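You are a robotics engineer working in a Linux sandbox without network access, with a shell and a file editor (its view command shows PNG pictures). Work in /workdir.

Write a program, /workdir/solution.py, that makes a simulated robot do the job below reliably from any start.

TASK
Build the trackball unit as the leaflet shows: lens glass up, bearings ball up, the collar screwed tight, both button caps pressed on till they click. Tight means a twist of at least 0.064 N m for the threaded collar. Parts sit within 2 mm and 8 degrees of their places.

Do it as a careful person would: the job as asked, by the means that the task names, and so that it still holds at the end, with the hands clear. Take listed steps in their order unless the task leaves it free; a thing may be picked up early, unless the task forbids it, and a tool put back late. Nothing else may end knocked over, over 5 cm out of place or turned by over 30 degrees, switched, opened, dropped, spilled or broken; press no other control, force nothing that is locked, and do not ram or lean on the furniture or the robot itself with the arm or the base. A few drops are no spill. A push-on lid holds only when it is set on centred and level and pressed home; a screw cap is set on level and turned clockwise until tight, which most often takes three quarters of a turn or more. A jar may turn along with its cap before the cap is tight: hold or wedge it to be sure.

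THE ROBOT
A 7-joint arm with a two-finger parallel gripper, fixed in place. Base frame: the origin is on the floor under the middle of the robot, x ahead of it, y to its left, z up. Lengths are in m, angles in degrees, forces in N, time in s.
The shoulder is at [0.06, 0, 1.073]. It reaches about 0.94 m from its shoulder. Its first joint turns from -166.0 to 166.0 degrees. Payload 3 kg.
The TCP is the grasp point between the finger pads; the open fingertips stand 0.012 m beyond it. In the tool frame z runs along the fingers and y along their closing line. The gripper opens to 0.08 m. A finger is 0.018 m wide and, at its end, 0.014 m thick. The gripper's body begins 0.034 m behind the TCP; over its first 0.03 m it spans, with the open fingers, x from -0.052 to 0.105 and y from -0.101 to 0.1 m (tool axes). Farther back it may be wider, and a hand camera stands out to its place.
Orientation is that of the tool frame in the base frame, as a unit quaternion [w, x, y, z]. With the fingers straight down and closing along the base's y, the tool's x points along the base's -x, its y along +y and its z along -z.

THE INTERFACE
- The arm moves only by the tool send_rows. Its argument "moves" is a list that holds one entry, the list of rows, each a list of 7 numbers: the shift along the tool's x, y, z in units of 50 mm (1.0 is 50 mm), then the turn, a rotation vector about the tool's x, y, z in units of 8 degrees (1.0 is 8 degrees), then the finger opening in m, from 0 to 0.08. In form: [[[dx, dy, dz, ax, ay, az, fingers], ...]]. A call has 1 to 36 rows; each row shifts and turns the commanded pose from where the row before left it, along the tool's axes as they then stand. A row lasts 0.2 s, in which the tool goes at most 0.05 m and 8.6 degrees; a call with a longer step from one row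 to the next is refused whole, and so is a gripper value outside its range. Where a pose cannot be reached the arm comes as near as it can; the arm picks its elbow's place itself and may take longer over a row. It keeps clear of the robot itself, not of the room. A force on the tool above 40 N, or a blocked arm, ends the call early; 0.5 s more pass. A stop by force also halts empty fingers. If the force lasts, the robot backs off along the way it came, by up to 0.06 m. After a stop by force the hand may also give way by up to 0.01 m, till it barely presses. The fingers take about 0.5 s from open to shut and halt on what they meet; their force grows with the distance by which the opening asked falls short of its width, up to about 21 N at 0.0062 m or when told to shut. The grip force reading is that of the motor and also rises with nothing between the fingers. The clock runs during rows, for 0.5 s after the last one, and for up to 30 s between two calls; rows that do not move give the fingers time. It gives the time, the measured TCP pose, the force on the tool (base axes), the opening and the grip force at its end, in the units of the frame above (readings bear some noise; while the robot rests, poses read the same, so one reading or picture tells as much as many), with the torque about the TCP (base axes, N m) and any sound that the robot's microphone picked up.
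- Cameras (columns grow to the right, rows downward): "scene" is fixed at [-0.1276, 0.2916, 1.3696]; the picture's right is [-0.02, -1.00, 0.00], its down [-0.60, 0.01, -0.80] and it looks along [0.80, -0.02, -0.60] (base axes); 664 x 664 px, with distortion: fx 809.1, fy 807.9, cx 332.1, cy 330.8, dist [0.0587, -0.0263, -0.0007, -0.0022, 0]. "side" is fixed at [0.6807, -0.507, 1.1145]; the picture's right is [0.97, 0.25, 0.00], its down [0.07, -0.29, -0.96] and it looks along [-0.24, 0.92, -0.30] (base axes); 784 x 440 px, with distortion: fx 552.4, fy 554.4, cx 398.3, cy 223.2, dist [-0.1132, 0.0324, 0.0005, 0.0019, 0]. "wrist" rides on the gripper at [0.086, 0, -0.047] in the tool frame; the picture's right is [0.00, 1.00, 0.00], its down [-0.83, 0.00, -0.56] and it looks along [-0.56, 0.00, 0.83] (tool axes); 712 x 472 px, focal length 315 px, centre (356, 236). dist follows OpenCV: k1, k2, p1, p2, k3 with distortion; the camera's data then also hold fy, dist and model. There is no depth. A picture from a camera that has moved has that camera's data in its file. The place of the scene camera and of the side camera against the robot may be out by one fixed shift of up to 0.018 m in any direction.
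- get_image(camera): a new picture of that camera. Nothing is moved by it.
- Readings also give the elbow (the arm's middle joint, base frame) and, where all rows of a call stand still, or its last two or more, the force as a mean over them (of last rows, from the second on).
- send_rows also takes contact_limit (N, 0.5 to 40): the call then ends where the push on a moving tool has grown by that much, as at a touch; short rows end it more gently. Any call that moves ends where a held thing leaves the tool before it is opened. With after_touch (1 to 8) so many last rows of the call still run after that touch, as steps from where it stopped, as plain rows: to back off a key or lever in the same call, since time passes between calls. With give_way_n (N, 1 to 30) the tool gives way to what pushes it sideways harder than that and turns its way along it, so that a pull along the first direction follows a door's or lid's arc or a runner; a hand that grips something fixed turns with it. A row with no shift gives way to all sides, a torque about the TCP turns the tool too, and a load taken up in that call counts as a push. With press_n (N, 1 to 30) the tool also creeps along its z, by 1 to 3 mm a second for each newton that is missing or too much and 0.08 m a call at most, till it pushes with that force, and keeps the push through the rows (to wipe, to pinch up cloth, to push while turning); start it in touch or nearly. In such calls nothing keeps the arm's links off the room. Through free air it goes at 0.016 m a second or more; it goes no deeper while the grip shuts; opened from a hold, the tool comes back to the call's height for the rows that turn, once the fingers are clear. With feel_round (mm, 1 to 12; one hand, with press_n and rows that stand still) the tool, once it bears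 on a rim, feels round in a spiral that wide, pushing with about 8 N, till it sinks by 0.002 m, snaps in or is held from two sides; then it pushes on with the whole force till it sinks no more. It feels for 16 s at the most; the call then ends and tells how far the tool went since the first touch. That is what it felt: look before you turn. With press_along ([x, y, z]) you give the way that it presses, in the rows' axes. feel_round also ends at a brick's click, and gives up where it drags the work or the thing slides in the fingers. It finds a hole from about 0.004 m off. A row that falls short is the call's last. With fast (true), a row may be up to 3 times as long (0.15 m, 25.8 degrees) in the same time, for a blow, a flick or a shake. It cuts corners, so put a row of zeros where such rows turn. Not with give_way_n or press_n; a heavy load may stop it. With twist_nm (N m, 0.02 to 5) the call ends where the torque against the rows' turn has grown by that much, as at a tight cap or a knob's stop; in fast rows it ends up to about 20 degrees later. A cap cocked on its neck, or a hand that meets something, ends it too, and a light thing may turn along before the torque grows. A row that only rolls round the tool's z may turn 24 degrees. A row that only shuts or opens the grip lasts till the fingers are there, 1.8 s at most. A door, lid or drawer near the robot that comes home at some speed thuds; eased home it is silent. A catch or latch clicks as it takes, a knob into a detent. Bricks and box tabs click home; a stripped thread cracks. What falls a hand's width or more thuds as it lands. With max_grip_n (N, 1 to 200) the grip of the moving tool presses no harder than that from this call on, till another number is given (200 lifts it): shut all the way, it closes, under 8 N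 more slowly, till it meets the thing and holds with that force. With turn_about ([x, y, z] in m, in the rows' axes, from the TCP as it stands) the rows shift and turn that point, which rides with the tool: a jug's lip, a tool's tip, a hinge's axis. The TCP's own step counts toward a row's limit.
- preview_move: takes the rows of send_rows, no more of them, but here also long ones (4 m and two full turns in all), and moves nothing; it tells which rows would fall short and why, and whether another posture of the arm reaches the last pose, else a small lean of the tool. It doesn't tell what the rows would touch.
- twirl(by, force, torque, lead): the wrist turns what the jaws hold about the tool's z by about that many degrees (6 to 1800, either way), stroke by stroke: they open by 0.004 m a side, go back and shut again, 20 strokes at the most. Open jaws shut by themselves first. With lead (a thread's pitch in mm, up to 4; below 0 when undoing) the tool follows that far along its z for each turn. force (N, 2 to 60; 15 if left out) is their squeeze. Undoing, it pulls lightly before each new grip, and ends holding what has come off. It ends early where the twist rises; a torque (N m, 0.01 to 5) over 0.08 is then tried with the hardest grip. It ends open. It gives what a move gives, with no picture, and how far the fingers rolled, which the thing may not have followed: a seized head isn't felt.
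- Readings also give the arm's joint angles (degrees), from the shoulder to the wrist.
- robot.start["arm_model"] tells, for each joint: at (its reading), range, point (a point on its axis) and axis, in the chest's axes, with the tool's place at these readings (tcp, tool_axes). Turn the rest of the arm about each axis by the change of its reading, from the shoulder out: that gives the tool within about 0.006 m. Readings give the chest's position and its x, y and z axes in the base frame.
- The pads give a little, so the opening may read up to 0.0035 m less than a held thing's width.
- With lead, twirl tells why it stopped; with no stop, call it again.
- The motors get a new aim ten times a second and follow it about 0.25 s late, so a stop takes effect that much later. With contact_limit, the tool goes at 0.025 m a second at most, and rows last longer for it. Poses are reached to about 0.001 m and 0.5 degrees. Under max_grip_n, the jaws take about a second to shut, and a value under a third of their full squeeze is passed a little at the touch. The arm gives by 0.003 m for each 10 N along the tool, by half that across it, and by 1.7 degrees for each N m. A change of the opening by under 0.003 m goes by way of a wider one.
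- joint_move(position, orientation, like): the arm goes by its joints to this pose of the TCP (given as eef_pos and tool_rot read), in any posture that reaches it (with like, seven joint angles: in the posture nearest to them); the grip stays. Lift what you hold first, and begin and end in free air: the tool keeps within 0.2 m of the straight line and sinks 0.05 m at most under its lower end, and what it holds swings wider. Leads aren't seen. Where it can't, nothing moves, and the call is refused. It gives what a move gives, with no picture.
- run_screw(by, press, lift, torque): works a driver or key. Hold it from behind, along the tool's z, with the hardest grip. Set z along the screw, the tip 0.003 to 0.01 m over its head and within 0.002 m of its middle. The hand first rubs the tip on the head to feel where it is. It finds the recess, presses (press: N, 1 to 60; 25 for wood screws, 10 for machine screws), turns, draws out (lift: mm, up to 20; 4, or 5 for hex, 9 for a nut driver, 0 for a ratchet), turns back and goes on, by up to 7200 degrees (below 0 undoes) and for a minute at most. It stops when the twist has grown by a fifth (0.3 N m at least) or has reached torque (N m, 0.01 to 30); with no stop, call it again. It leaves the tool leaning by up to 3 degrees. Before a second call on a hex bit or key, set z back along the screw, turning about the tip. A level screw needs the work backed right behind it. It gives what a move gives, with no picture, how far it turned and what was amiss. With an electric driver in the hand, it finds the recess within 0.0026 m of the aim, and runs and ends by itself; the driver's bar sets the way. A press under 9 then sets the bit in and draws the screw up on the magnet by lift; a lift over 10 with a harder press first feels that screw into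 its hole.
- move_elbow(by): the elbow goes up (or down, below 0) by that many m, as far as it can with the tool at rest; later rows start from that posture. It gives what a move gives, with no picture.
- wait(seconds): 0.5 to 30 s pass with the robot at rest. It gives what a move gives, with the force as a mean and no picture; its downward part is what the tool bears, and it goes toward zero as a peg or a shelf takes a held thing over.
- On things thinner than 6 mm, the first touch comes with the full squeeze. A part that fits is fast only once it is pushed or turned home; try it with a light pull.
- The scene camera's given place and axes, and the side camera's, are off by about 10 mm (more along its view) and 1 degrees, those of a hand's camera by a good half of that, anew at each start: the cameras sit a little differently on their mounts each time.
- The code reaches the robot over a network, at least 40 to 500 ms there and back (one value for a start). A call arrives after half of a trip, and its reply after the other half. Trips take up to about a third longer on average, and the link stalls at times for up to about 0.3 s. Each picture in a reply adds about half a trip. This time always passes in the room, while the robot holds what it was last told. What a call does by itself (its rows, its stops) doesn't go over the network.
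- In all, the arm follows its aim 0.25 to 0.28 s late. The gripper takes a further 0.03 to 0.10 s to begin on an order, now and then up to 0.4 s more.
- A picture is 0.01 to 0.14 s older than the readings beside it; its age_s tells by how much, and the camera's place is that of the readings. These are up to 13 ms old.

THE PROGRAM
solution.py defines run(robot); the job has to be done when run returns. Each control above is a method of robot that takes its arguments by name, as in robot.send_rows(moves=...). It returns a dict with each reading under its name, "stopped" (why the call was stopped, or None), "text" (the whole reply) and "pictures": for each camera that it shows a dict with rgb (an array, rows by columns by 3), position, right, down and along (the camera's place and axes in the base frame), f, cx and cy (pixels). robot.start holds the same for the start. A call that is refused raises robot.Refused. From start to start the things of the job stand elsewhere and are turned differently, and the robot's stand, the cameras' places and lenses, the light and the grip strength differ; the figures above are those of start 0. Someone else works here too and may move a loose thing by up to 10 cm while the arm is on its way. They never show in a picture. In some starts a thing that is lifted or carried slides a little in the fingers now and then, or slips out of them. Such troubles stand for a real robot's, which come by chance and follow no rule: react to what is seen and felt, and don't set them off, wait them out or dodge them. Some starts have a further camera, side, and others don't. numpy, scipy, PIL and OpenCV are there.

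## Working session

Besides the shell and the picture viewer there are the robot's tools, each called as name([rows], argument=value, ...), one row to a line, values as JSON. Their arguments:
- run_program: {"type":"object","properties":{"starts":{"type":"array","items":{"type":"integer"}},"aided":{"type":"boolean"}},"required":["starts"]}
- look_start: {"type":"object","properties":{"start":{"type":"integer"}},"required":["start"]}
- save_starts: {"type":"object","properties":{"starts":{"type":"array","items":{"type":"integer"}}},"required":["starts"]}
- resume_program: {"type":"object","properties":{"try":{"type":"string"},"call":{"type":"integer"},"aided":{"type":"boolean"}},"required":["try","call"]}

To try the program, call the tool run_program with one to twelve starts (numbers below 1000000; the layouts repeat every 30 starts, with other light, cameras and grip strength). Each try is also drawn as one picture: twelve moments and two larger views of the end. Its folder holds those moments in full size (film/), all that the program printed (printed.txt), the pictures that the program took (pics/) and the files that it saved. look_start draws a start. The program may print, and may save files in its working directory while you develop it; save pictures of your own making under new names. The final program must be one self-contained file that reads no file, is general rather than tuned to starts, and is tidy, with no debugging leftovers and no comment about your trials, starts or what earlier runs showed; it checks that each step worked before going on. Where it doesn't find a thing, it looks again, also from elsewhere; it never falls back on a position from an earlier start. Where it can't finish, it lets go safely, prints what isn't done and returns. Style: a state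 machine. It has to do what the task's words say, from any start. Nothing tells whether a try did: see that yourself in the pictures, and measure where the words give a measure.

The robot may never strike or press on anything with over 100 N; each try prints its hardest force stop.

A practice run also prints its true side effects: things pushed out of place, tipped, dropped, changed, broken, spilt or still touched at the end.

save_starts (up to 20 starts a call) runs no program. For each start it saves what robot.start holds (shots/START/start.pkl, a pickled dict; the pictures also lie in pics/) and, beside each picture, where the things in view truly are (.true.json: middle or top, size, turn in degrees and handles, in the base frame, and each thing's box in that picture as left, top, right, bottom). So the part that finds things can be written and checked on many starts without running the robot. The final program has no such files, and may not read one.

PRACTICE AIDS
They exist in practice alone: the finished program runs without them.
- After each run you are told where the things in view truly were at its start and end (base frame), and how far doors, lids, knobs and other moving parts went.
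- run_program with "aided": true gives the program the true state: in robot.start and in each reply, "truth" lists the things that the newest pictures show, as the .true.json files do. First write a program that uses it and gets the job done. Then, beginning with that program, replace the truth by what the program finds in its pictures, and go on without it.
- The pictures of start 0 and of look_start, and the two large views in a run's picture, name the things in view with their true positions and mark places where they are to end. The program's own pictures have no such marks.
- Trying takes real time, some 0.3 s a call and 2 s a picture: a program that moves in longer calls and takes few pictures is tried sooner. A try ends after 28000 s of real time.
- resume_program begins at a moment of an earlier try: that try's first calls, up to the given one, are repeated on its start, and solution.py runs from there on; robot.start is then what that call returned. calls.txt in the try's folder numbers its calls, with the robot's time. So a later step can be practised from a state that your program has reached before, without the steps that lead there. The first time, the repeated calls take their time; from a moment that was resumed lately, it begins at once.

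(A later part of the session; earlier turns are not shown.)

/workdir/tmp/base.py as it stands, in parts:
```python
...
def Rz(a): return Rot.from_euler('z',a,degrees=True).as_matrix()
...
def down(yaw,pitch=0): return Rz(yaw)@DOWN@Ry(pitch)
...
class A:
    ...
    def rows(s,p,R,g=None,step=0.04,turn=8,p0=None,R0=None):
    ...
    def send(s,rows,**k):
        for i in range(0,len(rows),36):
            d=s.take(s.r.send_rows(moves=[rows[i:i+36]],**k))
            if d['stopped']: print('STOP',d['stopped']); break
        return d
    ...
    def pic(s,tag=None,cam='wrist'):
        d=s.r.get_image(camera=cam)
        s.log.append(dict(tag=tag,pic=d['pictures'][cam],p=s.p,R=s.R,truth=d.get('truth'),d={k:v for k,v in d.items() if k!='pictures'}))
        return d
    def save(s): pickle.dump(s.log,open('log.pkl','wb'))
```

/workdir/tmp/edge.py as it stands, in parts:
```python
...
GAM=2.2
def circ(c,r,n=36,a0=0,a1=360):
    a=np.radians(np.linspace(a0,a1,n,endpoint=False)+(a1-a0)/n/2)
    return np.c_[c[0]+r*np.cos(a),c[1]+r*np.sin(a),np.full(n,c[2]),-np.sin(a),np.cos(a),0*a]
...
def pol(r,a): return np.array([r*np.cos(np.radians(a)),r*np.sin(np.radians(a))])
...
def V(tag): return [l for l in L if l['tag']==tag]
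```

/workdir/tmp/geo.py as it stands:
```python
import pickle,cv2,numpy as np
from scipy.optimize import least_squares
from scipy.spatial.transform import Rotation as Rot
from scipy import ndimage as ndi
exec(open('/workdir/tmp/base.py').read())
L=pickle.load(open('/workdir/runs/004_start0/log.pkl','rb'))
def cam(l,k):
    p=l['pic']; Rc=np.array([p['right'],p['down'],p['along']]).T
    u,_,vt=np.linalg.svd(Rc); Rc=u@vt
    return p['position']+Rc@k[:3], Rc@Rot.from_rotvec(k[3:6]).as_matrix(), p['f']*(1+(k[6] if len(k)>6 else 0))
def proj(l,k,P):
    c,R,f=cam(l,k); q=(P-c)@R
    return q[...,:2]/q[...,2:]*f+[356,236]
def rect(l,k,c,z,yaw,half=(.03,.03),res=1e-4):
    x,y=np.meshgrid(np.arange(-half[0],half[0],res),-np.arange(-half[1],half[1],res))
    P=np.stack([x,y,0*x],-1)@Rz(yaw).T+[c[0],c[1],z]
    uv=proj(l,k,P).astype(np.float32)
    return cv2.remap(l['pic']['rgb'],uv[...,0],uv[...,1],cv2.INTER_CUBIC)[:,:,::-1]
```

View /workdir/tmp/a.png

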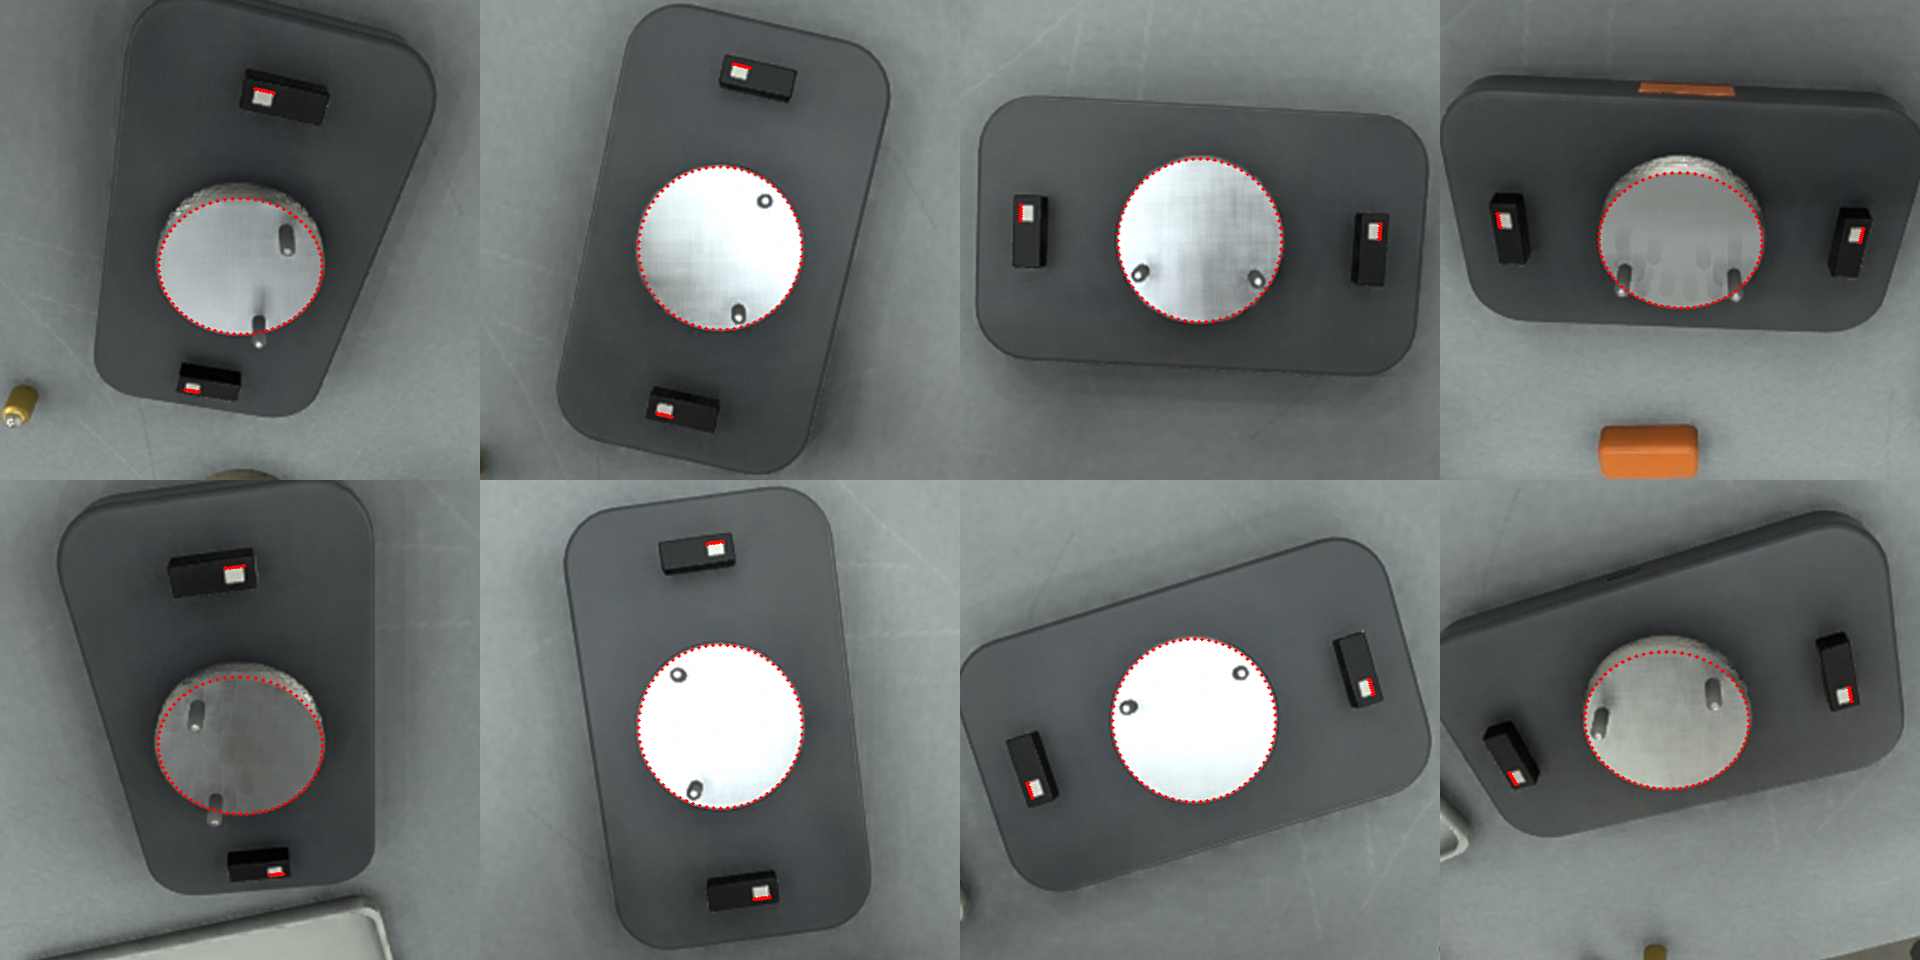

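```bash
cd /workdir; cat > tmp/edge2.py <<'E'
exec(open('/workdir/tmp/edge.py').read())
k1=np.load('/workdir/tmp/k1.npy')
# pieces: (kind, points, polarity) ; polarity +1: inside brighter, -1 inside darker, 0 any
def box(c,h): return np.array([[c[0]+a*h[0],c[1]+b*h[1],c[2]+d*h[2]] for a in(-1,1) for b in(-1,1) for d in(-1,1)])
def ring(c,r,n=48): return circ(c,r,n)[:,:3]
def rrect(hx,hy,r,z,n=8):
    return np.vstack([circ([sx*(hx-r),sy*(hy-r),z],r,n,a-45/n*0,a+90)[:,:3] for sx,sy,a in((1,1,0),(-1,1,90),(-1,-1,180),(1,-1,270))])
def topo(l,k,P,step=2.5):
    uv=proj(l,k,P); h=cv2.convexHull(uv.astype(np.float32),returnPoints=False).ravel()
    a,b=h,np.roll(h,-1); d=uv[b]-uv[a]; ln=np.linalg.norm(d,axis=1); cs=np.r_[0,np.cumsum(ln)]
    n=max(12,int(cs[-1]/step)); s=(np.arange(n)+.5)*cs[-1]/n; e=np.searchsorted(cs,s)-1
    nn=np.c_[d[:,1],-d[:,0]]/ln[:,None]; nn*=np.sign((nn*(uv[a]-uv[h].mean(0))).sum(1))[:,None]
    return a[e],b[e],((s-cs[e])/ln[e])[:,None],nn[e]
def meas2(l,uv,n,polar,rng):
    img=l.setdefault('img',(255*(l['pic']['rgb']/255.)**GAM).astype(np.float32)); t=np.c_[-n[:,1],n[:,0]]
    s=np.arange(-rng-1,rng+1.01,0.25); pr=0
    for o in (-1,0,1):
        q=(uv[:,None]+s[None,:,None]*n[:,None]+o*0.7*t[:,None]).astype(np.float32)
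        pr=pr+cv2.remap(img,q[...,0],q[...,1],cv2.INTER_CUBIC)/3
    D=ndi.gaussian_filter1d(pr,2.5,axis=1,order=1)*4
    g=np.linalg.norm(D,axis=2) if np.isscalar(polar) and polar==0 else np.maximum(0,-(D*polar).sum(2))
    sc=g*np.exp(-0.5*(s/(rng*0.8))**2); pk=(g>=np.roll(g,1,1))&(g>=np.roll(g,-1,1)); sc[~pk]=0; sc[:,:3]=0; sc[:,-3:]=0
    i=np.clip(sc.argmax(1),1,len(s)-2); r=np.arange(len(i)); a,b,c=g[r,i-1],g[r,i],g[r,i+1]
    d=s[i]+0.25*np.clip(0.5*(a-c)/np.minimum(a-2*b+c,-1e-6),-1,1)
    return uv+d[:,None]*n,(sc[r,i]>0)*np.clip(b/1.5,0,1)
def W(P,x): return (P@Rz(x[3]).T+x[:3])/1000
def fit2(views,model,x,kf=lambda x:k1,rngs=(4,3,2,2),show=None,fix=(),out='a'):
    x=np.array(x,float); free=[i for i in range(len(x)) if i not in fix]
    for rng in rngs:
        M=[]
        for l in views:
            for j,(P,p) in enumerate(model(x)):
                P=W(P,x); a,b,t,n=topo(l,kf(x),P); uv=proj(l,kf(x),P[a]*(1-t)+P[b]*t)
                M.append((l,j,a,b,t,n,*meas2(l,uv,n,p,rng)))
        def res(y):
            z=x.copy(); z[free]=y; Ps=[W(P,z) for P,_ in model(z)]; k=kf(z)
            return np.concatenate([((proj(l,k,Ps[j][a]*(1-t)+Ps[j][b]*t)-m)*n).sum(1)*w for l,j,a,b,t,n,m,w in M]+[0.05*(y-x[free])])
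        r=least_squares(res,x[free],loss='cauchy',f_scale=max(0.25,rng/8),max_nfev=15); x[free]=r.x
    e=res(x[free]); print('mad',np.median(abs(e)).round(3),'inl',(abs(e)<0.6).mean().round(2),x.round(2).tolist())
    if show:
        o=[]; Ps=[W(P,x) for P,_ in model(x)]
        for l in views[:8]:
            uv=np.vstack([proj(l,kf(x),Ps[j][a]*(1-t)+Ps[j][b]*t) for l2,j,a,b,t,n,m,w in M if l2 is l]); c=(uv.max(0)+uv.min(0))/2; h=show
            A=np.array([[1,0,h-c[0]+.0],[0,1,h-c[1]]])*(240/h)
            im=cv2.warpAffine(l['pic']['rgb'][:,:,::-1].copy(),A,(480,480),flags=cv2.INTER_CUBIC)
            for u in uv: cv2.circle(im,tuple(((A@[*u,1])*16).astype(int)),16,(255,0,255),-1,cv2.LINE_AA,4)
            o.append(im)
        cv2.imwrite(f'/workdir/tmp/{out}.png',np.hstack(o) if len(o)<5 else np.vstack([np.hstack(o[i:i+4]) for i in (0,4)]))
    return x
E
cat > tmp/g6.py <<'E'
exec(open('/workdir/tmp/edge2.py').read())
def foot(x):
    px,py,hx,hy,zp,hz,Rb,sx,sy,zs,zf,fx,fy,fr=x[4:18]
    return [(box([s*px,py,zp],[hx,hy,hz]),1) for s in(-1,1)]+[(box([s*px,0,(zs+zf)/2],[sx,sy,(zs-zf)/2]),-1) for s in(-1,1)]+[(ring([0,0,0],Rb),0)]+[(np.vstack([rrect(fx,fy,fr,zf-1),rrect(fx,fy,fr,-23)]),-1)]
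x=fit2(V('foot'),foot,[545,311,763.7,-52,47,-5,1.8,2.4,-1,.4,22,4,10,-1.5,-8,64,38,14],rngs=(4,3,3,2,2),show=130,out='a')
def brd(x):
    R,ro,ri,Rp=x[4:8]
    return [(np.vstack([ring([0,0,0],R),ring([0,0,-1.6],R)]),np.array([-1,-1,0]))]+[(ring([*pol(Rp,a),0],r),np.array([p,p,0])) for a in (30,150) for r,p in ((ro,1),(ri,-1))]
x=fit2(V('board'),brd,[435,515.6,754.5,-21.5,22,3.5,2.3,17.5],rngs=(3,2,1.5,1.5))
def bb(x):
    R,h,r2,h2,rb,zb=x[4:10]
    sp=np.vstack([ring([0,0,zb+rb*np.sin(a)],rb*np.cos(a)) for a in np.radians([0,15,30,45,60,75,89])])
    return [(np.vstack([ring([0,0,0],R),ring([0,0,h],R),ring([0,0,h2],r2)]),np.array([1,0,-1]))]
x=fit2(V('bb'),bb,[420,270,740,0,5,12,3.5,13.5,3,13],fix=(2,3,8,9),show=35,out='b')
def lens(x):
    R,h,rg,hg=x[4:8]
    return [(np.vstack([ring([0,0,0],R),ring([0,0,h],R)]),-1),(ring([0,0,hg],rg),1)]
x=fit2(V('lens'),lens,[408,433,744,0,6,13.5,4.5,13.5],fix=(3,),show=35,out='c')
def cap(x):
    hx,hy,r,h,c=x[4:9]
    return [(np.vstack([rrect(hx,hy,r,0),rrect(hx,hy,r,h-c),rrect(hx-.3*c,hy-.3*c,r-.3*c,h-.3*c),rrect(hx-c,hy-c,max(r-c,.1),h)]),np.array([1,0,-1]))]
x=fit2(V('cap'),cap,[641,374,740,42,10,20,4,12,2],fix=(2,),show=70,out='d')
def col(x):
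    R,h1,r2,r3,h,ro,ri=x[4:11]
    return [(np.vstack([ring([0,0,0],R),ring([0,0,h1],R),ring([0,0,35],r2),ring([0,0,44],r3),ring([0,0,h],ro)]),np.array([-1,.3,.3])),(ring([0,0,h],ri),-1)]
x=fit2(V('collar'),col,[718,269,740,0,27,26,26,23,52,18.5,16],fix=(2,3),show=100,out='e')
cv2.imwrite('/workdir/tmp/b.png',np.hstack([np.vstack([cv2.imread(f'/workdir/tmp/{c}.png')[:,i*480:i*480+480] for i in (0,2)]) for c in 'bcde']))
E
python3 tmp/g6.py
```

```text
mad 0.242 inl 0.88 [545.36, 310.87, 763.81, -52.07, 47.01, -5.04, 1.5, 2.01, -0.98, 0.1, 22.07, 3.8, 9.81, -1.6, -7.96, 63.65, 37.73, 15.88]
mad 0.133 inl 0.99 [434.92, 515.61, 754.47, -21.72, 21.97, 3.37, 2.22, 17.48]
mad 0.384 inl 0.63 [420.3, 270.64, 740.0, 0.0, 4.83, 11.34, 1.98, 15.06, 3.0, 13.0]
mad 0.149 inl 1.0 [407.48, 432.64, 745.02, 0.0, 5.91, 12.32, 4.21, 12.55]
mad 0.183 inl 0.85 [641.43, 374.31, 740.0, 41.8, 9.85, 19.75, 4.14, 11.82, 1.32]
mad 0.206 inl 0.86 [718.21, 269.53, 740.0, 0.0, 26.97, 34.51, 26.91, 23.85, 51.54, 19.68, 16.7]
```

View /workdir/tmp/b.png

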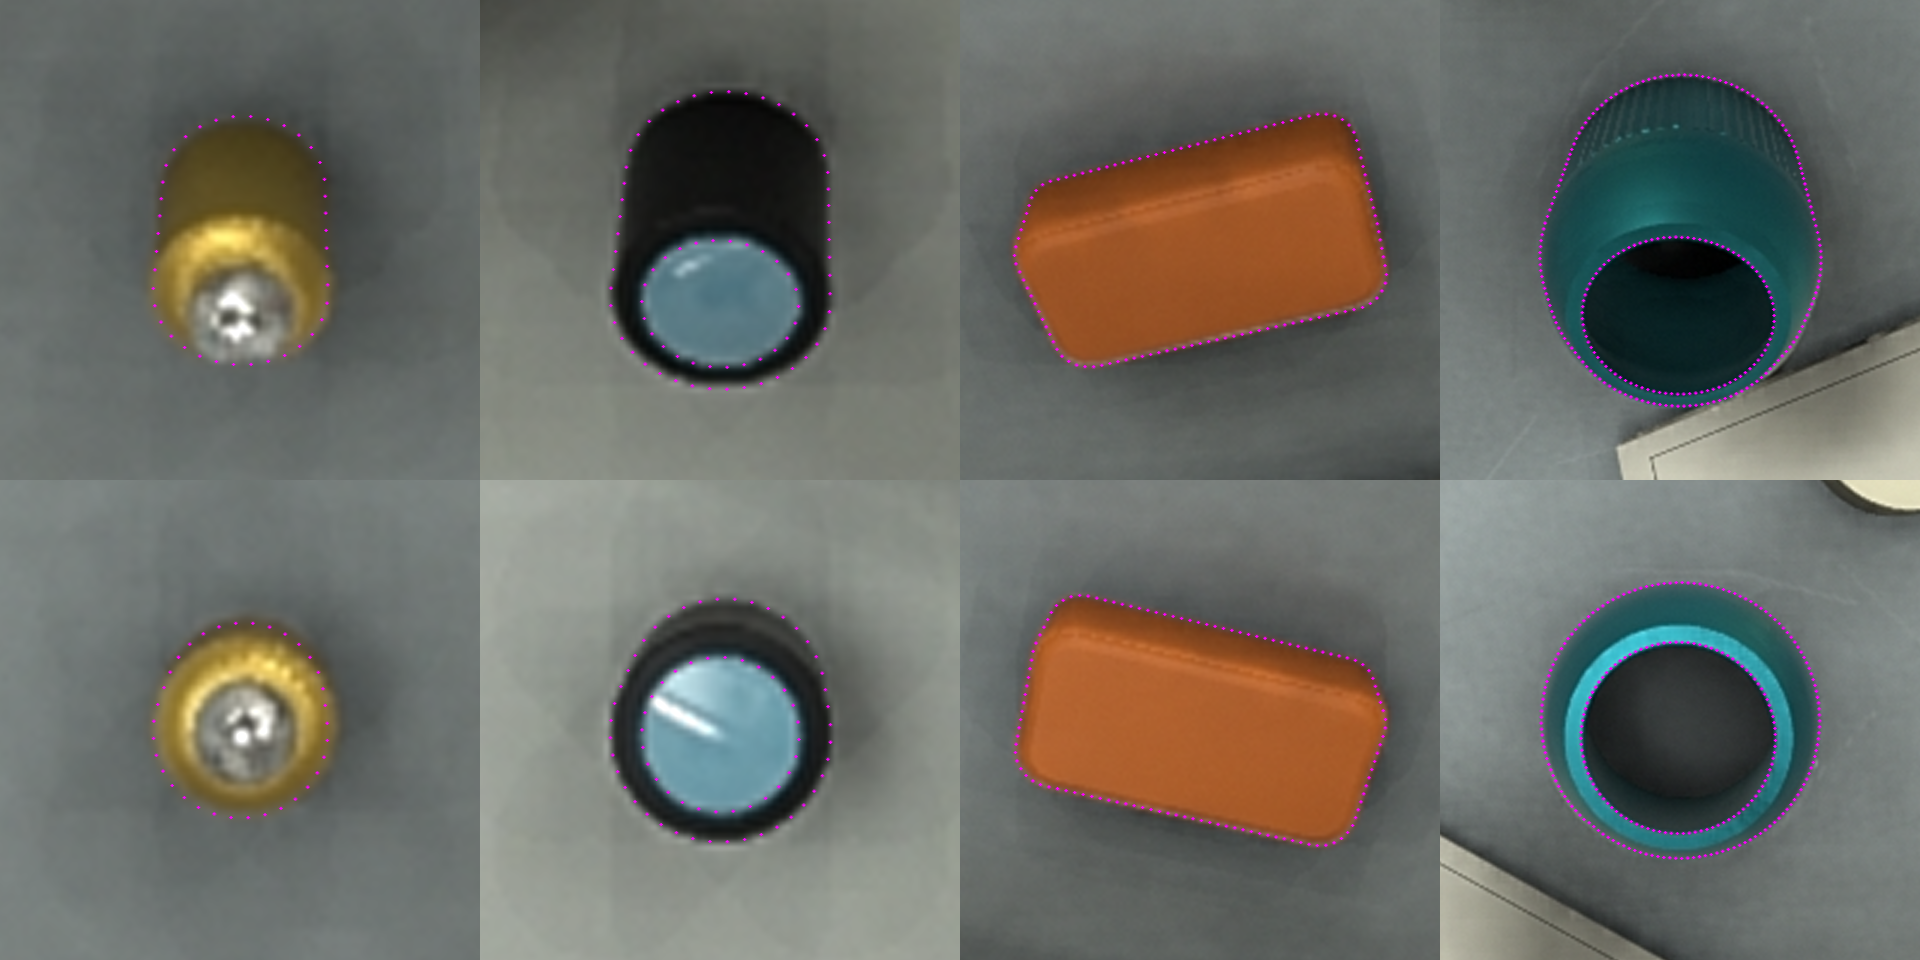

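```bash
cd /workdir; cat > tmp/base2.py <<'E'
exec(open('/workdir/tmp/base.py').read()) if False else None
class B(A):
    def __init__(s,robot):
        A.__init__(s,robot); s.cp=s.p.copy(); s.cR=s.R.copy()
    def mv(s,p,R=None,g=None,step=0.04,turn=8,still=0,tag=None,**k):
        p=np.array(p,float); R=s.cR if R is None else R
        d=s.send(s.rows(p,R,g,step,turn,s.cp,s.cR)+[[0,0,0,0,0,0,s.g]]*still,**k)
        s.err=(s.p-p)*1000
        if d['stopped']: s.cp=s.p.copy(); s.cR=s.R.copy()
        else: s.cp=p; s.cR=R
        if tag: s.say(tag)
        return d
    def say(s,tag):
        d=s.d; ex=[l for l in d['text'].split('\n') if not l.split(':')[0] in ('time_s','eef_pos','tool_rot','wrist_force','wrist_torque','grip_width','finger_force','joint angles','elbow','chest position','chest axes',"joints allow a turn about the tool's z of")]
        print(tag,(s.p*1000).round(1),'e',s.err.round(1),'F',d['wrist_force'],'T',d['wrist_torque'],'w',d['grip_width'],d['finger_force'],ex)
    def exact(s,p,R=None,tag=None):
        p=np.array(p,float); R=s.cR if R is None else R
        s.mv(p+[0,0,0.003],R)
        b=s.p-(p+[0,0,0.003])
        if np.linalg.norm(b)>0.0015: s.cp=s.p.copy(); s.mv(p+[0,0,0.005],R); b=s.p-(p+[0,0,0.005])
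        s.mv(p-b*0.7,R); s.err=(s.p-p)*1000
        if tag: s.say(tag)
    def grip(s,g,n=None,tag=None):
        s.g=g; s.send([[0,0,0,0,0,0,g]],**({'max_grip_n':n} if n else {}))
        if tag: s.say(tag)
    def over(s,xy,yaw,z=0.86,g=None):
        s.mv([s.cp[0],s.cp[1],max(z,s.cp[2])]); s.mv([xy[0],xy[1],z],down(yaw),g)
FOOT=np.array([0.54536,0.31087]); FY=-52.07
def fp(x,y): return FOOT+(Rz(FY)@[x/1000,y/1000,0])[:2]
def tr(a,name):
    for t in a.d.get('truth') or []:
        if name in t['name']: print('   truth',t['name'],t['centre'],t['yaw'],t['tilt'],t['foot_top_z'])
E
cat > tmp/e4.py <<'E'
def pickplace(a,name,src,yaw,z,opening,force,dst,Y,zh,zd):
    a.over(src,yaw,g=opening); a.exact([*src,z],tag=name+' at'); 
    a.grip(0,force,name+' grip'); a.mv(a.cp+[0,0,0.03],tag='lift'); a.pic(name+'_hand'); tr(a,name)
    a.over(dst,Y); a.exact([*dst,zh],tag='hover'); a.pic(name+'_hover')
    a.mv(a.cp+[0,0,zd-zh],step=0.002,contact_limit=3,tag='down'); a.pic(name+'_in'); tr(a,name)
    a.grip(opening,tag='open'); a.mv(a.cp+[0,0,0.03],tag='up'); a.pic(name+'_done'); tr(a,name)
def run(robot):
    a=B(robot)
    pickplace(a,'board',[.43492,.51561],68.35,0.753-0.0025+0.012,0.056,10,FOOT,38,0.777+0.0095,0.7645+0.012)
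    pickplace(a,'carrier',[.65123,.22389],-6.8,0.744+0.012,0.056,10,FOOT,128,0.777+0.016,0.7656+0.015)
    pickplace(a,'lens',[.40748,.43264],38,0.744+0.007+0.012,0.02,8,FOOT,38,0.782+0.019,0.7805+0.012)
    for src,ang in (([.4203,.2706],90),([.397,.292],210),([.549,.204],330)):
        Y={90:38,210:-22,330:98}[ang]
        pickplace(a,'unit',src,Y if ang==330 else 130 if ang==90 else 38,0.747+0.012,0.018,8,fp(13*np.cos(np.radians(ang)),13*np.sin(np.radians(ang))),Y,0.782+0.019,0.7805+0.012)
    a.save()
E
cat tmp/base.py tmp/base2.py tmp/e4.py > solution.py
```

```text
(no output)
```

run_program(starts=[0], aided=true)

```text
start 0: the program ran to its end; ended at 108 s after 107 calls; force stops 0; side effects: none; picture: runs/006_start0/film.png
truly, at the start (base frame, m): weighted foot middle [0.545, 0.311, 0.757], turned -52.0 degrees; blue sensor board middle [0.435, 0.516, 0.755], turned -22.0 degrees; bearing carrier middle [0.651, 0.224, 0.747], turned 173.0 degrees; lens barrel middle [0.408, 0.433, 0.751], turned 70.0 degrees; ball bearing unit middle [0.397, 0.292, 0.748], turned -163.0 degrees; ball bearing unit middle [0.549, 0.204, 0.748], turned 12.0 degrees; ball bearing unit middle [0.42, 0.27, 0.748], turned 105.0 degrees; red ball middle [0.364, 0.368, 0.757], turned 116.0 degrees; threaded collar middle [0.718, 0.269, 0.766], turned 57.0 degrees; button cap middle [0.759, 0.098, 0.746], turned -60.0 degrees; button cap middle [0.641, 0.374, 0.746], turned 42.0 degrees
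truly, at the end (base frame, m): weighted foot middle [0.545, 0.311, 0.757], turned -52.0 degrees; blue sensor board middle [0.545, 0.311, 0.766], turned -54.0 degrees; bearing carrier middle [0.545, 0.311, 0.772], turned -52.0 degrees; lens barrel middle [0.546, 0.311, 0.784], turned 35.0 degrees; ball bearing unit middle [0.534, 0.313, 0.784], turned 151.0 degrees; ball bearing unit middle [0.547, 0.298, 0.782], turned 24.0 degrees; ball bearing unit middle [0.556, 0.319, 0.782], turned 2.0 degrees; red ball middle [0.364, 0.368, 0.757], turned 116.0 degrees; threaded collar middle [0.718, 0.269, 0.766], turned 57.0 degrees; button cap middle [0.759, 0.098, 0.746], turned -60.0 degrees; button cap middle [0.641, 0.374, 0.746], turned 42.0 degrees; small parts tray middle [0.446, 0.468, 0.746], turned -42.0 degrees; leaflet middle [0.734, 0.487, 0.873], turned -50.0 degrees
rce on the tool changed by as much as was asked; the commanded pose now lies on the row's line, as far along as the tool got"]
   truth ball bearing unit [0.532, 0.317, 0.787] 150.0 3 [0.779, 0.796]
   truth ball bearing unit [0.549, 0.204, 0.748] 12.0 0 [0.74, 0.756]
   truth ball bearing unit [0.556, 0.319, 0.782] 2.0 0 [0.773, 0.79]
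open [533.4 315.9 797.7] e [ 0.4 -0.3  4.9] F [0.6, -0.3, -0.5] T [-0.02, 0.01, 0.02] w 0.0181 0.1 ['mean force: [0.07, -0.27, 0.34]']
up [533.3 315.6 827.1] e [-0.1 -0.4 -0.7] F [0.1, 0.1, 0.3] T [0.0, -0.03, 0.04] w 0.0181 0.0 []
   truth ball bearing unit [0.535, 0.314, 0.783] 151.0 45 [0.773, 0.794]
   truth ball bearing unit [0.549, 0.204, 0.748] 12.0 0 [0.74, 0.756]
   truth ball bearing unit [0.556, 0.319, 0.782] 2.0 0 [0.773, 0.79]
unit at [549.4 203.9 759.5] e [ 0.4 -0.1  0.5] F [0.0, 0.4, 0.6] T [0.01, -0.01, 0.01] w 0.0181 0.0 []
unit grip [549.5 203.  759.8] e [ 0.4 -0.1  0.5] F [-0.7, 0.9, -0.6] T [0.01, 0.02, -0.01] w 0.0089 9.3 ['mean force: [-0.3, 0.04, 0.24]']
lift [549.2 203.5 789.1] e [ 0.6 -0.4 -0.7] F [0.0, -1.1, 0.1] T [-0.01, -0.01, 0.02] w 0.0089 9.3 []
   truth ball bearing unit [0.535, 0.314, 0.783] 151.0 45 [0.773, 0.794]
   truth ball bearing unit [0.549, 0.204, 0.778] 12.0 0 [0.769, 0.786]
   truth ball bearing unit [0.556, 0.319, 0.782] 2.0 0 [0.773, 0.79]
hover [546.5 298.3 802.1] e [-0.7  0.3  1.1] F [0.5, 0.0, -1.4] T [0.02, -0.03, -0.01] w 0.0089 10.5 []
STOP stopped in row 3: the force on the tool changed by as much as was asked; the commanded pose now lies on the row's line, as far along as the tool got
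down [547.  298.2 801.6] e [ 0.1 -0.7  9.4] F [-1.0, 0.4, 1.0] T [0.0, 0.0, 0.0] w 0.009 10.2 ["stopped in row 3: the force on the tool changed by as much as was asked; the commanded pose now lies on the row's line, as far along as the tool got"]
   truth ball bearing unit [0.534, 0.313, 0.784] 151.0 47 [0.773, 0.794]
   truth ball bearing unit [0.547, 0.299, 0.79] 15.0 1 [0.782, 0.798]
   truth ball bearing unit [0.556, 0.32, 0.782] 2.0 0 [0.773, 0.79]
open [547.3 298.2 801.5] e [ 0.1 -0.7  9.4] F [-0.8, -0.3, 0.0] T [0.01, -0.01, 0.0] w 0.0181 0.1 ['mean force: [-0.54, 0.15, 0.17]']
up [546.4 297.7 831.5] e [-0.6 -0.5 -0.1] F [0.8, 0.0, -0.3] T [-0.02, 0.03, 0.02] w 0.0181 0.1 []
   truth ball bearing unit [0.534, 0.313, 0.784] 151.0 47 [0.773, 0.794]
   truth ball bearing unit [0.547, 0.298, 0.782] 24.0 0 [0.773, 0.79]
   truth ball bearing unit [0.556, 0.319, 0.782] 2.0 0 [0.773, 0.79]
```

```bash
cd /workdir; head -42 runs/006_start0/printed.txt | cut -c1-260
```

```text
board at [434.  516.1 762.4] e [-0.9  0.5 -0.1] F [-0.3, 0.5, -0.2] T [-0.01, -0.02, 0.0] w 0.0557 0.1 []
board grip [434.1 516.  762.5] e [-0.9  0.5 -0.1] F [0.2, 0.2, -0.6] T [0.03, 0.0, -0.01] w 0.0429 10.1 ['mean force: [0.0, 0.14, 0.0]']
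lift [433.6 516.  791.7] e [-1.2 -0.4 -1.5] F [1.4, -0.7, 0.3] T [0.03, 0.01, 0.03] w 0.0429 10.1 []
   truth blue sensor board [0.434, 0.516, 0.785] -22.0 0 [0.782, 0.787]
hover [545.2 310.5 786.3] e [-0.2 -0.4 -0.2] F [0.0, -0.1, -0.5] T [0.02, 0.04, 0.01] w 0.0429 10.9 []
STOP stopped in row 6: the force on the tool changed by as much as was asked; the commanded pose now lies on the row's line, as far along as the tool got
down [545.4 311.3 776.4] e [ 0.2  0.2 -0.4] F [1.8, 0.8, 0.6] T [-0.04, -0.01, 0.03] w 0.0429 10.1 ["stopped in row 6: the force on the tool changed by as much as was asked; the commanded pose now lies on the row's line, as far along as the tool got"]
   truth blue sensor board [0.545, 0.311, 0.767] -54.0 1 [0.764, 0.77]
open [545.3 310.  776.2] e [ 0.2  0.2 -0.4] F [0.4, -0.1, -0.6] T [0.02, 0.0, 0.02] w 0.0563 0.0 ['mean force: [-0.02, -0.16, 0.23]']
up [544.6 310.7 807.6] e [-0.8 -0.6  1.2] F [0.3, 0.6, 0.5] T [-0.02, -0.02, -0.01] w 0.0563 0.2 []
   truth blue sensor board [0.545, 0.311, 0.766] -54.0 0 [0.764, 0.769]
carrier at [651.  223.4 755.7] e [-0.2 -0.5 -0.3] F [0.3, 0.4, -0.3] T [0.0, 0.0, 0.01] w 0.0563 0.0 []
carrier grip [651.  223.4 755.9] e [-0.2 -0.5 -0.3] F [-0.2, 0.3, -0.3] T [-0.02, 0.02, 0.01] w 0.0439 9.7 ['mean force: [0.12, -0.12, 0.04]']
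lift [650.7 223.2 786.1] e [-0.6 -0.9 -0.6] F [0.3, -0.3, 0.0] T [-0.03, -0.01, -0.01] w 0.0439 10.3 []
   truth bearing carrier [0.651, 0.223, 0.777] 173.0 0 [0.77, 0.784]
hover [545.4 310.9 792.5] e [ 0.   0.  -0.5] F [-0.1, 0.2, -0.6] T [-0.01, 0.01, -0.02] w 0.0439 10.5 []
STOP stopped in row 7: the force on the tool changed by as much as was asked; the commanded pose now lies on the row's line, as far along as the tool got
down [545.1 310.4 781.2] e [-0.2 -0.4  0.2] F [0.0, -0.2, 0.2] T [0.03, 0.03, 0.01] w 0.0439 9.9 ["stopped in row 7: the force on the tool changed by as much as was asked; the commanded pose now lies on the row's line, as far along as the tool got"]
   truth bearing carrier [0.545, 0.31, 0.773] -52.0 0 [0.765, 0.78]
open [545.1 310.4 781.1] e [-0.2 -0.4  0.2] F [0.1, -0.6, 0.5] T [0.02, -0.01, 0.02] w 0.0561 0.1 ['mean force: [0.07, 0.02, -0.01]']
up [544.6 309.9 811.5] e [-0.5 -0.5  0.3] F [-0.6, 0.2, -0.8] T [0.01, 0.07, 0.01] w 0.0561 0.0 []
   truth bearing carrier [0.545, 0.31, 0.773] -52.0 0 [0.766, 0.78]
lens at [406.8 431.6 762.8] e [-0.7 -1.  -0.2] F [0.5, 0.0, -0.5] T [0.01, -0.01, -0.03] w 0.02 0.1 []
lens grip [406.9 431.9 763. ] e [-0.7 -1.  -0.2] F [-0.2, 0.8, -0.2] T [-0.01, 0.02, -0.01] w 0.0113 8.8 ['mean force: [0.01, -0.02, 0.2]']
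lift [406.8 432.7 792.4] e [-1.1 -0.1  0.2] F [-0.4, -0.2, -0.4] T [0.0, 0.03, 0.01] w 0.0113 8.2 []
   truth lens barrel [0.408, 0.433, 0.781] 69.0 0 [0.774, 0.787]
hover [545.5 310.7 800.8] e [ 0.1 -0.2 -0.2] F [0.2, -0.1, 0.4] T [0.0, -0.02, -0.03] w 0.0113 9.0 []
STOP stopped in row 3: the force on the tool changed by as much as was asked; the commanded pose now lies on the row's line, as far along as the tool got
down [545.7 310.8 798.9] e [ 0.6 -0.   7.2] F [0.2, -1.1, 1.2] T [0.01, -0.02, -0.01] w 0.0113 8.2 ["stopped in row 3: the force on the tool changed by as much as was asked; the commanded pose now lies on the row's line, as far along as the tool got"]
   truth lens barrel [0.547, 0.311, 0.786] 68.0 0 [0.78, 0.793]
open [545.8 310.8 798.9] e [ 0.6 -0.   7.2] F [-0.2, -0.7, -0.1] T [0.01, -0.04, 0.03] w 0.0204 0.1 ['mean force: [-0.28, -0.03, 0.24]']
up [545.6 310.1 828.8] e [-0.1 -0.7 -0.1] F [0.7, 0.1, -0.4] T [0.02, 0.0, -0.01] w 0.0204 0.0 []
   truth lens barrel [0.545, 0.31, 0.782] 77.0 47 [0.772, 0.793]
unit at [419.7 270.9 758.6] e [-0.6  0.3 -0.4] F [-0.6, 0.3, 0.3] T [0.0, -0.03, 0.03] w 0.0185 0.2 []
unit grip [419.8 270.9 758.7] e [-0.6  0.3 -0.4] F [0.6, -0.4, -0.3] T [0.02, -0.01, 0.0] w 0.0092 8.8 ['mean force: [0.05, 0.01, 0.19]']
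lift [418.1 269.9 788.8] e [-1.7 -0.4 -0.1] F [-0.5, -0.4, 0.3] T [-0.01, -0.02, 0.01] w 0.0092 8.7 []
   truth ball bearing unit [0.397, 0.292, 0.748] -163.0 0 [0.74, 0.756]
   truth ball bearing unit [0.549, 0.204, 0.748] 12.0 0 [0.74, 0.756]
   truth ball bearing unit [0.418, 0.27, 0.779] 105.0 0 [0.77, 0.787]
hover [555.6 318.7 800.4] e [-0.  -0.2 -0.6] F [-0.6, 0.0, -0.7] T [0.0, 0.02, 0.03] w 0.0093 8.8 []
down [555.6 318.9 792.1] e [-0.  -0.1 -0.2] F [0.9, 1.0, 0.5] T [0.02, 0.01, 0.02] w 0.0093 8.2 []
   truth ball bearing unit [0.397, 0.292, 0.748] -163.0 0 [0.74, 0.756]
```

```bash
cd /workdir; python3 - <<'E'
import pickle,cv2,numpy as np
L=pickle.load(open('/workdir/runs/006_start0/log.pkl','rb'))
print([l['tag'] for l in L])
ims=[l['pic']['rgb'][:,:,::-1] for l in L]
cr=[cv2.resize(cv2.rotate(i[230:430,236:456],cv2.ROTATE_180),None,fx=2.2,fy=2.2,interpolation=cv2.INTER_CUBIC) for i in ims]
cv2.imwrite('/workdir/tmp/a.png',np.vstack([np.hstack([cr[i] for i in r]) for r in ((1,2,5,6),(8,9,13,14))]))
E
```

```text
['board_hand', 'board_hover', 'board_in', 'board_done', 'carrier_hand', 'carrier_hover', 'carrier_in', 'carrier_done', 'lens_hand', 'lens_hover', 'lens_in', 'lens_done', 'unit_hand', 'unit_hover', 'unit_in', 'unit_done', 'unit_hand', 'unit_hover', 'unit_in', 'unit_done', 'unit_hand', 'unit_hover', 'unit_in', 'unit_done']
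```

View /workdir/tmp/a.png

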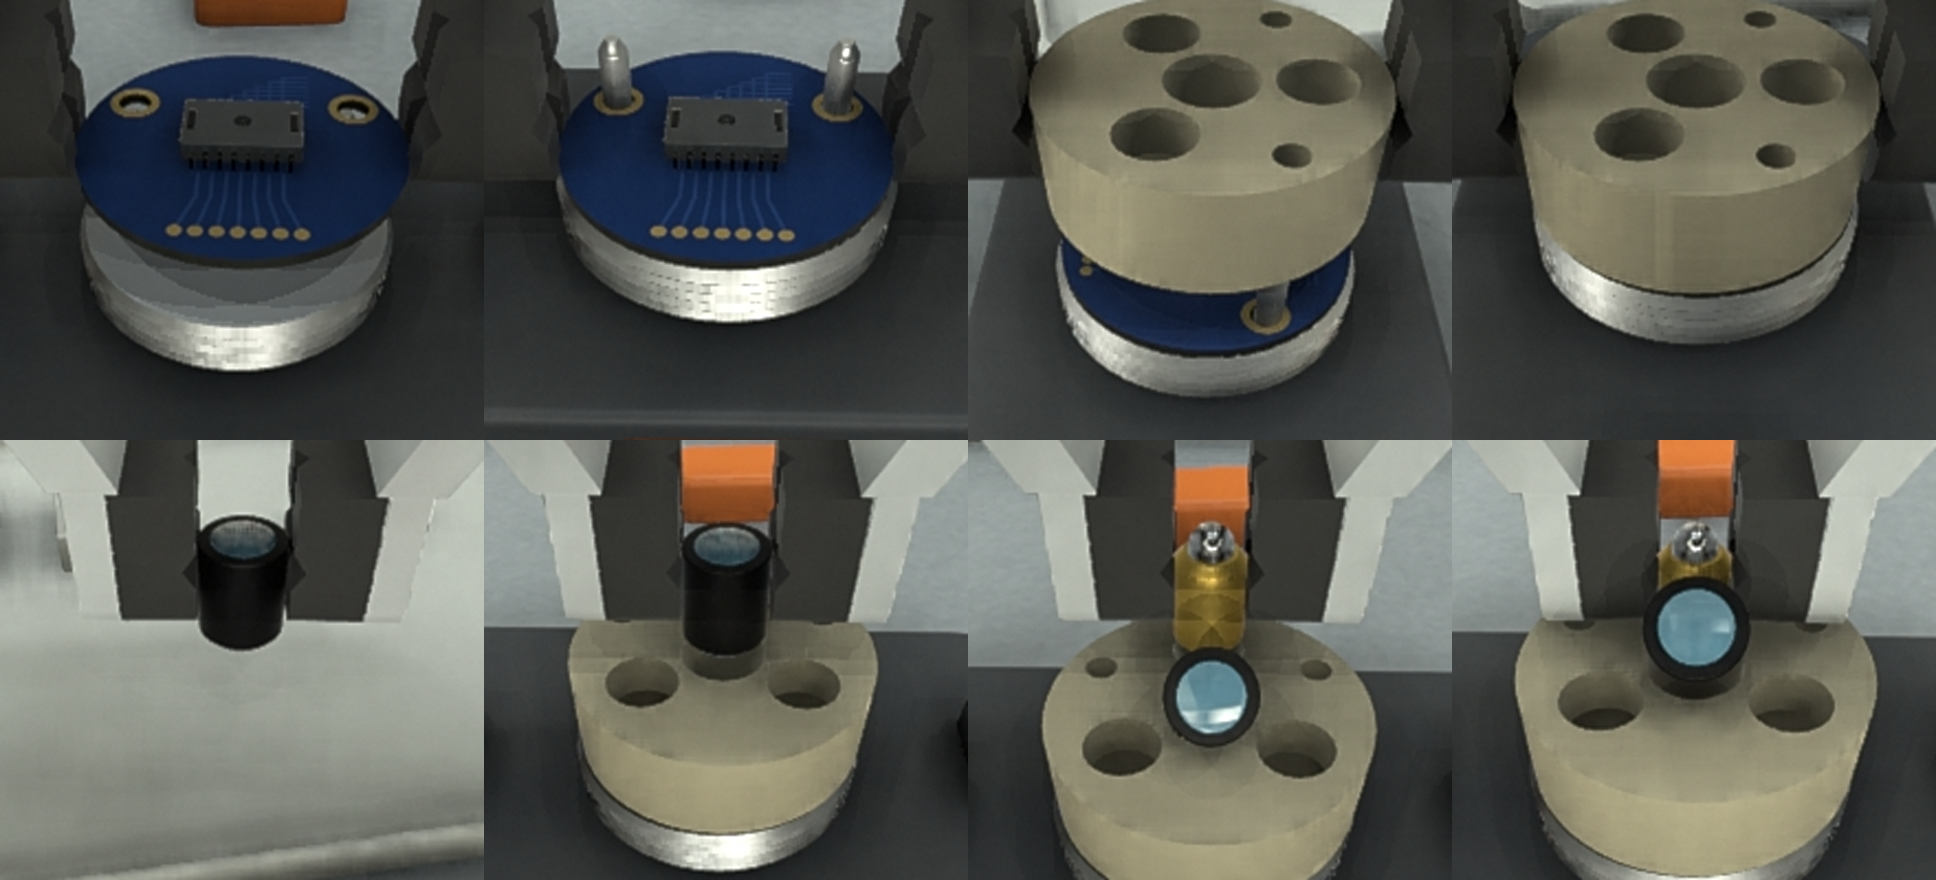

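```bash
cd /workdir; sed -n 34,48p runs/006_start0/calls.txt | tr '\n' ';'; cat > tmp/e5.py <<'E'
def run(robot):
    a=B(robot); a.g=0.056
    src=[.71821,.26953]
    a.over(src,40,g=0.07,z=0.87); a.exact([*src,0.772],tag='at'); a.grip(0,15,'grip'); a.mv(a.cp+[0,0,0.09],tag='lift'); a.pic('col_hand'); tr(a,'collar')
    a.over(FOOT,120,z=0.87); a.exact([*FOOT,0.782+0.032],tag='hover'); a.pic('col_hover'); tr(a,'collar')
    a.mv(a.cp+[0,0,-0.03],step=0.003,contact_limit=4,tag='down'); a.pic('col_in'); tr(a,'collar')
    for k in range(5):
        for i in range(4):
            d=a.send([[0,0,0,0,0,1.5,a.g]]*4,press_n=4,twist_nm=0.09); a.say('turn'); print('   yaw',np.degrees(np.arctan2(-a.R[1,0],-a.R[0,0])).round(1)); tr(a,'collar'); tr(a,'foot')
            if d['stopped']: break
        a.pic('col_turn'); tr(a,'collar'); tr(a,'foot')
        if d['stopped']: break
        a.cp=a.p.copy(); a.cR=a.R.copy(); a.grip(0.064); a.mv([*FOOT,a.p[2]],down(120)); a.grip(0,15,'regrip')
    print(robot.wait(seconds=1)['text'])
    a.grip(0.07,tag='open'); a.cp=a.p.copy(); a.cR=a.R.copy(); a.mv(a.cp+[0,0,0.05]); a.pic('done'); tr(a,'collar'); tr(a,'foot')
    a.save()
E
cat tmp/base.py tmp/base2.py tmp/e5.py > solution.py
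```

```text
34 37.2 s send_rows;35 37.3 s get_image;36 38.4 s send_rows;37 41.6 s send_rows;38 42.8 s send_rows;39 43.6 s send_rows;40 44.5 s send_rows;41 46.4 s send_rows;42 47.2 s send_rows;43 47.3 s get_image;44 48.4 s send_rows;45 50.0 s send_rows;46 51.0 s send_rows;47 51.8 s send_rows;48 52.6 s send_rows;
```

resume_program(try="runs/006_start0", call=35, aided=true)

```text
start 0: the program ran to its end; ended at 100 s after 58 calls; force stops 0; side effects: none; picture: runs/007_start0/film.png
truly, at the start (base frame, m): weighted foot middle [0.545, 0.311, 0.757], turned -52.0 degrees; blue sensor board middle [0.435, 0.516, 0.755], turned -22.0 degrees; bearing carrier middle [0.651, 0.224, 0.747], turned 173.0 degrees; lens barrel middle [0.408, 0.433, 0.751], turned 70.0 degrees; ball bearing unit middle [0.397, 0.292, 0.748], turned -163.0 degrees; ball bearing unit middle [0.549, 0.204, 0.748], turned 12.0 degrees; ball bearing unit middle [0.42, 0.27, 0.748], turned 105.0 degrees; red ball middle [0.364, 0.368, 0.757], turned 116.0 degrees; threaded collar middle [0.718, 0.269, 0.766], turned 57.0 degrees; button cap middle [0.759, 0.098, 0.746], turned -60.0 degrees; button cap middle [0.641, 0.374, 0.746], turned 42.0 degrees
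truly, at the end (base frame, m): weighted foot middle [0.546, 0.311, 0.757], turned -52.0 degrees; blue sensor board middle [0.546, 0.311, 0.766], turned -54.0 degrees; bearing carrier middle [0.546, 0.311, 0.773], turned -53.0 degrees; lens barrel middle [0.408, 0.433, 0.751], turned 70.0 degrees; ball bearing unit middle [0.397, 0.292, 0.748], turned -163.0 degrees; ball bearing unit middle [0.549, 0.204, 0.748], turned 12.0 degrees; ball bearing unit middle [0.42, 0.27, 0.748], turned 105.0 degrees; red ball middle [0.364, 0.368, 0.757], turned 116.0 degrees; threaded collar middle [0.546, 0.311, 0.786], turned -62.0 degrees; button cap middle [0.759, 0.098, 0.746], turned -60.0 degrees; button cap middle [0.641, 0.374, 0.746], turned 42.0 degrees; small parts tray middle [0.446, 0.468, 0.746], turned -42.0 degrees; leaflet middle [0.734, 0.487, 0.873], turned -50.0 degrees
n [546.4 311.1 789.7] e [1.  0.3 0. ] F [0.0, -0.5, 0.2] T [-0.01, -0.03, -0.02] w 0.0541 12.4 ['out of reach, approached as far as the arm can: row 1 (row 1: joint 7 at its end (1 is at the shoulder); short by 0.0 m and 12.0 degrees)']
   yaw -130.6
   truth threaded collar [0.546, 0.311, 0.786] -62.0 0 [0.76, 0.812]
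   truth weighted foot [0.546, 0.311, 0.757] -52.0 0 [0.74, 0.775]
turn [546.4 311.1 789.7] e [1.  0.3 0. ] F [-0.3, 0.3, -0.2] T [0.03, -0.01, 0.0] w 0.0541 12.6 ['out of reach, approached as far as the arm can: row 1 (row 1: joint 7 at its end (1 is at the shoulder); short by 0.0 m and 12.0 degrees)']
   yaw -130.6
   truth threaded collar [0.546, 0.311, 0.786] -62.0 0 [0.76, 0.812]
   truth weighted foot [0.546, 0.311, 0.757] -52.0 0 [0.74, 0.775]
turn [546.4 311.1 789.7] e [1.  0.3 0. ] F [0.8, -0.3, 0.5] T [-0.01, -0.03, 0.02] w 0.0541 12.3 ['out of reach, approached as far as the arm can: row 1 (row 1: joint 7 at its end (1 is at the shoulder); short by 0.0 m and 12.0 degrees)']
   yaw -130.6
   truth threaded collar [0.546, 0.311, 0.786] -62.0 0 [0.76, 0.812]
   truth weighted foot [0.546, 0.311, 0.757] -52.0 0 [0.74, 0.775]
turn [546.4 311.1 789.7] e [1.  0.3 0. ] F [-0.4, -0.3, 0.2] T [0.0, 0.01, -0.02] w 0.0541 12.5 ['out of reach, approached as far as the arm can: row 1 (row 1: joint 7 at its end (1 is at the shoulder); short by 0.0 m and 12.0 degrees)']
   yaw -130.6
   truth threaded collar [0.546, 0.311, 0.786] -62.0 0 [0.76, 0.812]
   truth weighted foot [0.546, 0.311, 0.757] -52.0 0 [0.74, 0.775]
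   truth threaded collar [0.546, 0.311, 0.786] -62.0 0 [0.76, 0.812]
   truth weighted foot [0.546, 0.311, 0.757] -52.0 0 [0.74, 0.775]
regrip [546.4 311.1 789.7] e [1.  0.2 0. ] F [0.0, -0.8, 0.1] T [0.01, 0.0, -0.03] w 0.0538 12.0 ['mean force: [-0.08, -0.1, 0.03]']
time_s: 97.4
eef_pos: [0.5464, 0.3111, 0.7897]
tool_rot: [-0.001, 0.908, 0.418, 0.0]
wrist_force: [0.0, 0.6, 0.6]
mean force: [-0.12, -0.04, 0.17]
wrist_torque: [0.0, -0.02, 0.01]
grip_width: 0.0538
finger_force: 12.7
joint angles: [99.8, 79.0, -74.6, 113.8, 85.8, 71.7, 118.8]
elbow: [0.0837, 0.3245, 1.1124]
chest position: [0.0001, -0.0, 1.0729]
chest axes: [[1.0, 0.0, 0.0], [0.0, 1.0, 0.0], [0.0, 0.0, 1.0]]
open [546.4 311.1 789.7] e [1.  0.2 0. ] F [0.0, 0.0, 0.7] T [-0.02, -0.01, 0.0] w 0.0698 0.1 ['mean force: [-0.04, 0.01, 0.03]']
   truth threaded collar [0.546, 0.311, 0.786] -62.0 0 [0.76, 0.812]
   truth weighted foot [0.546, 0.311, 0.757] -52.0 0 [0.74, 0.775]
```

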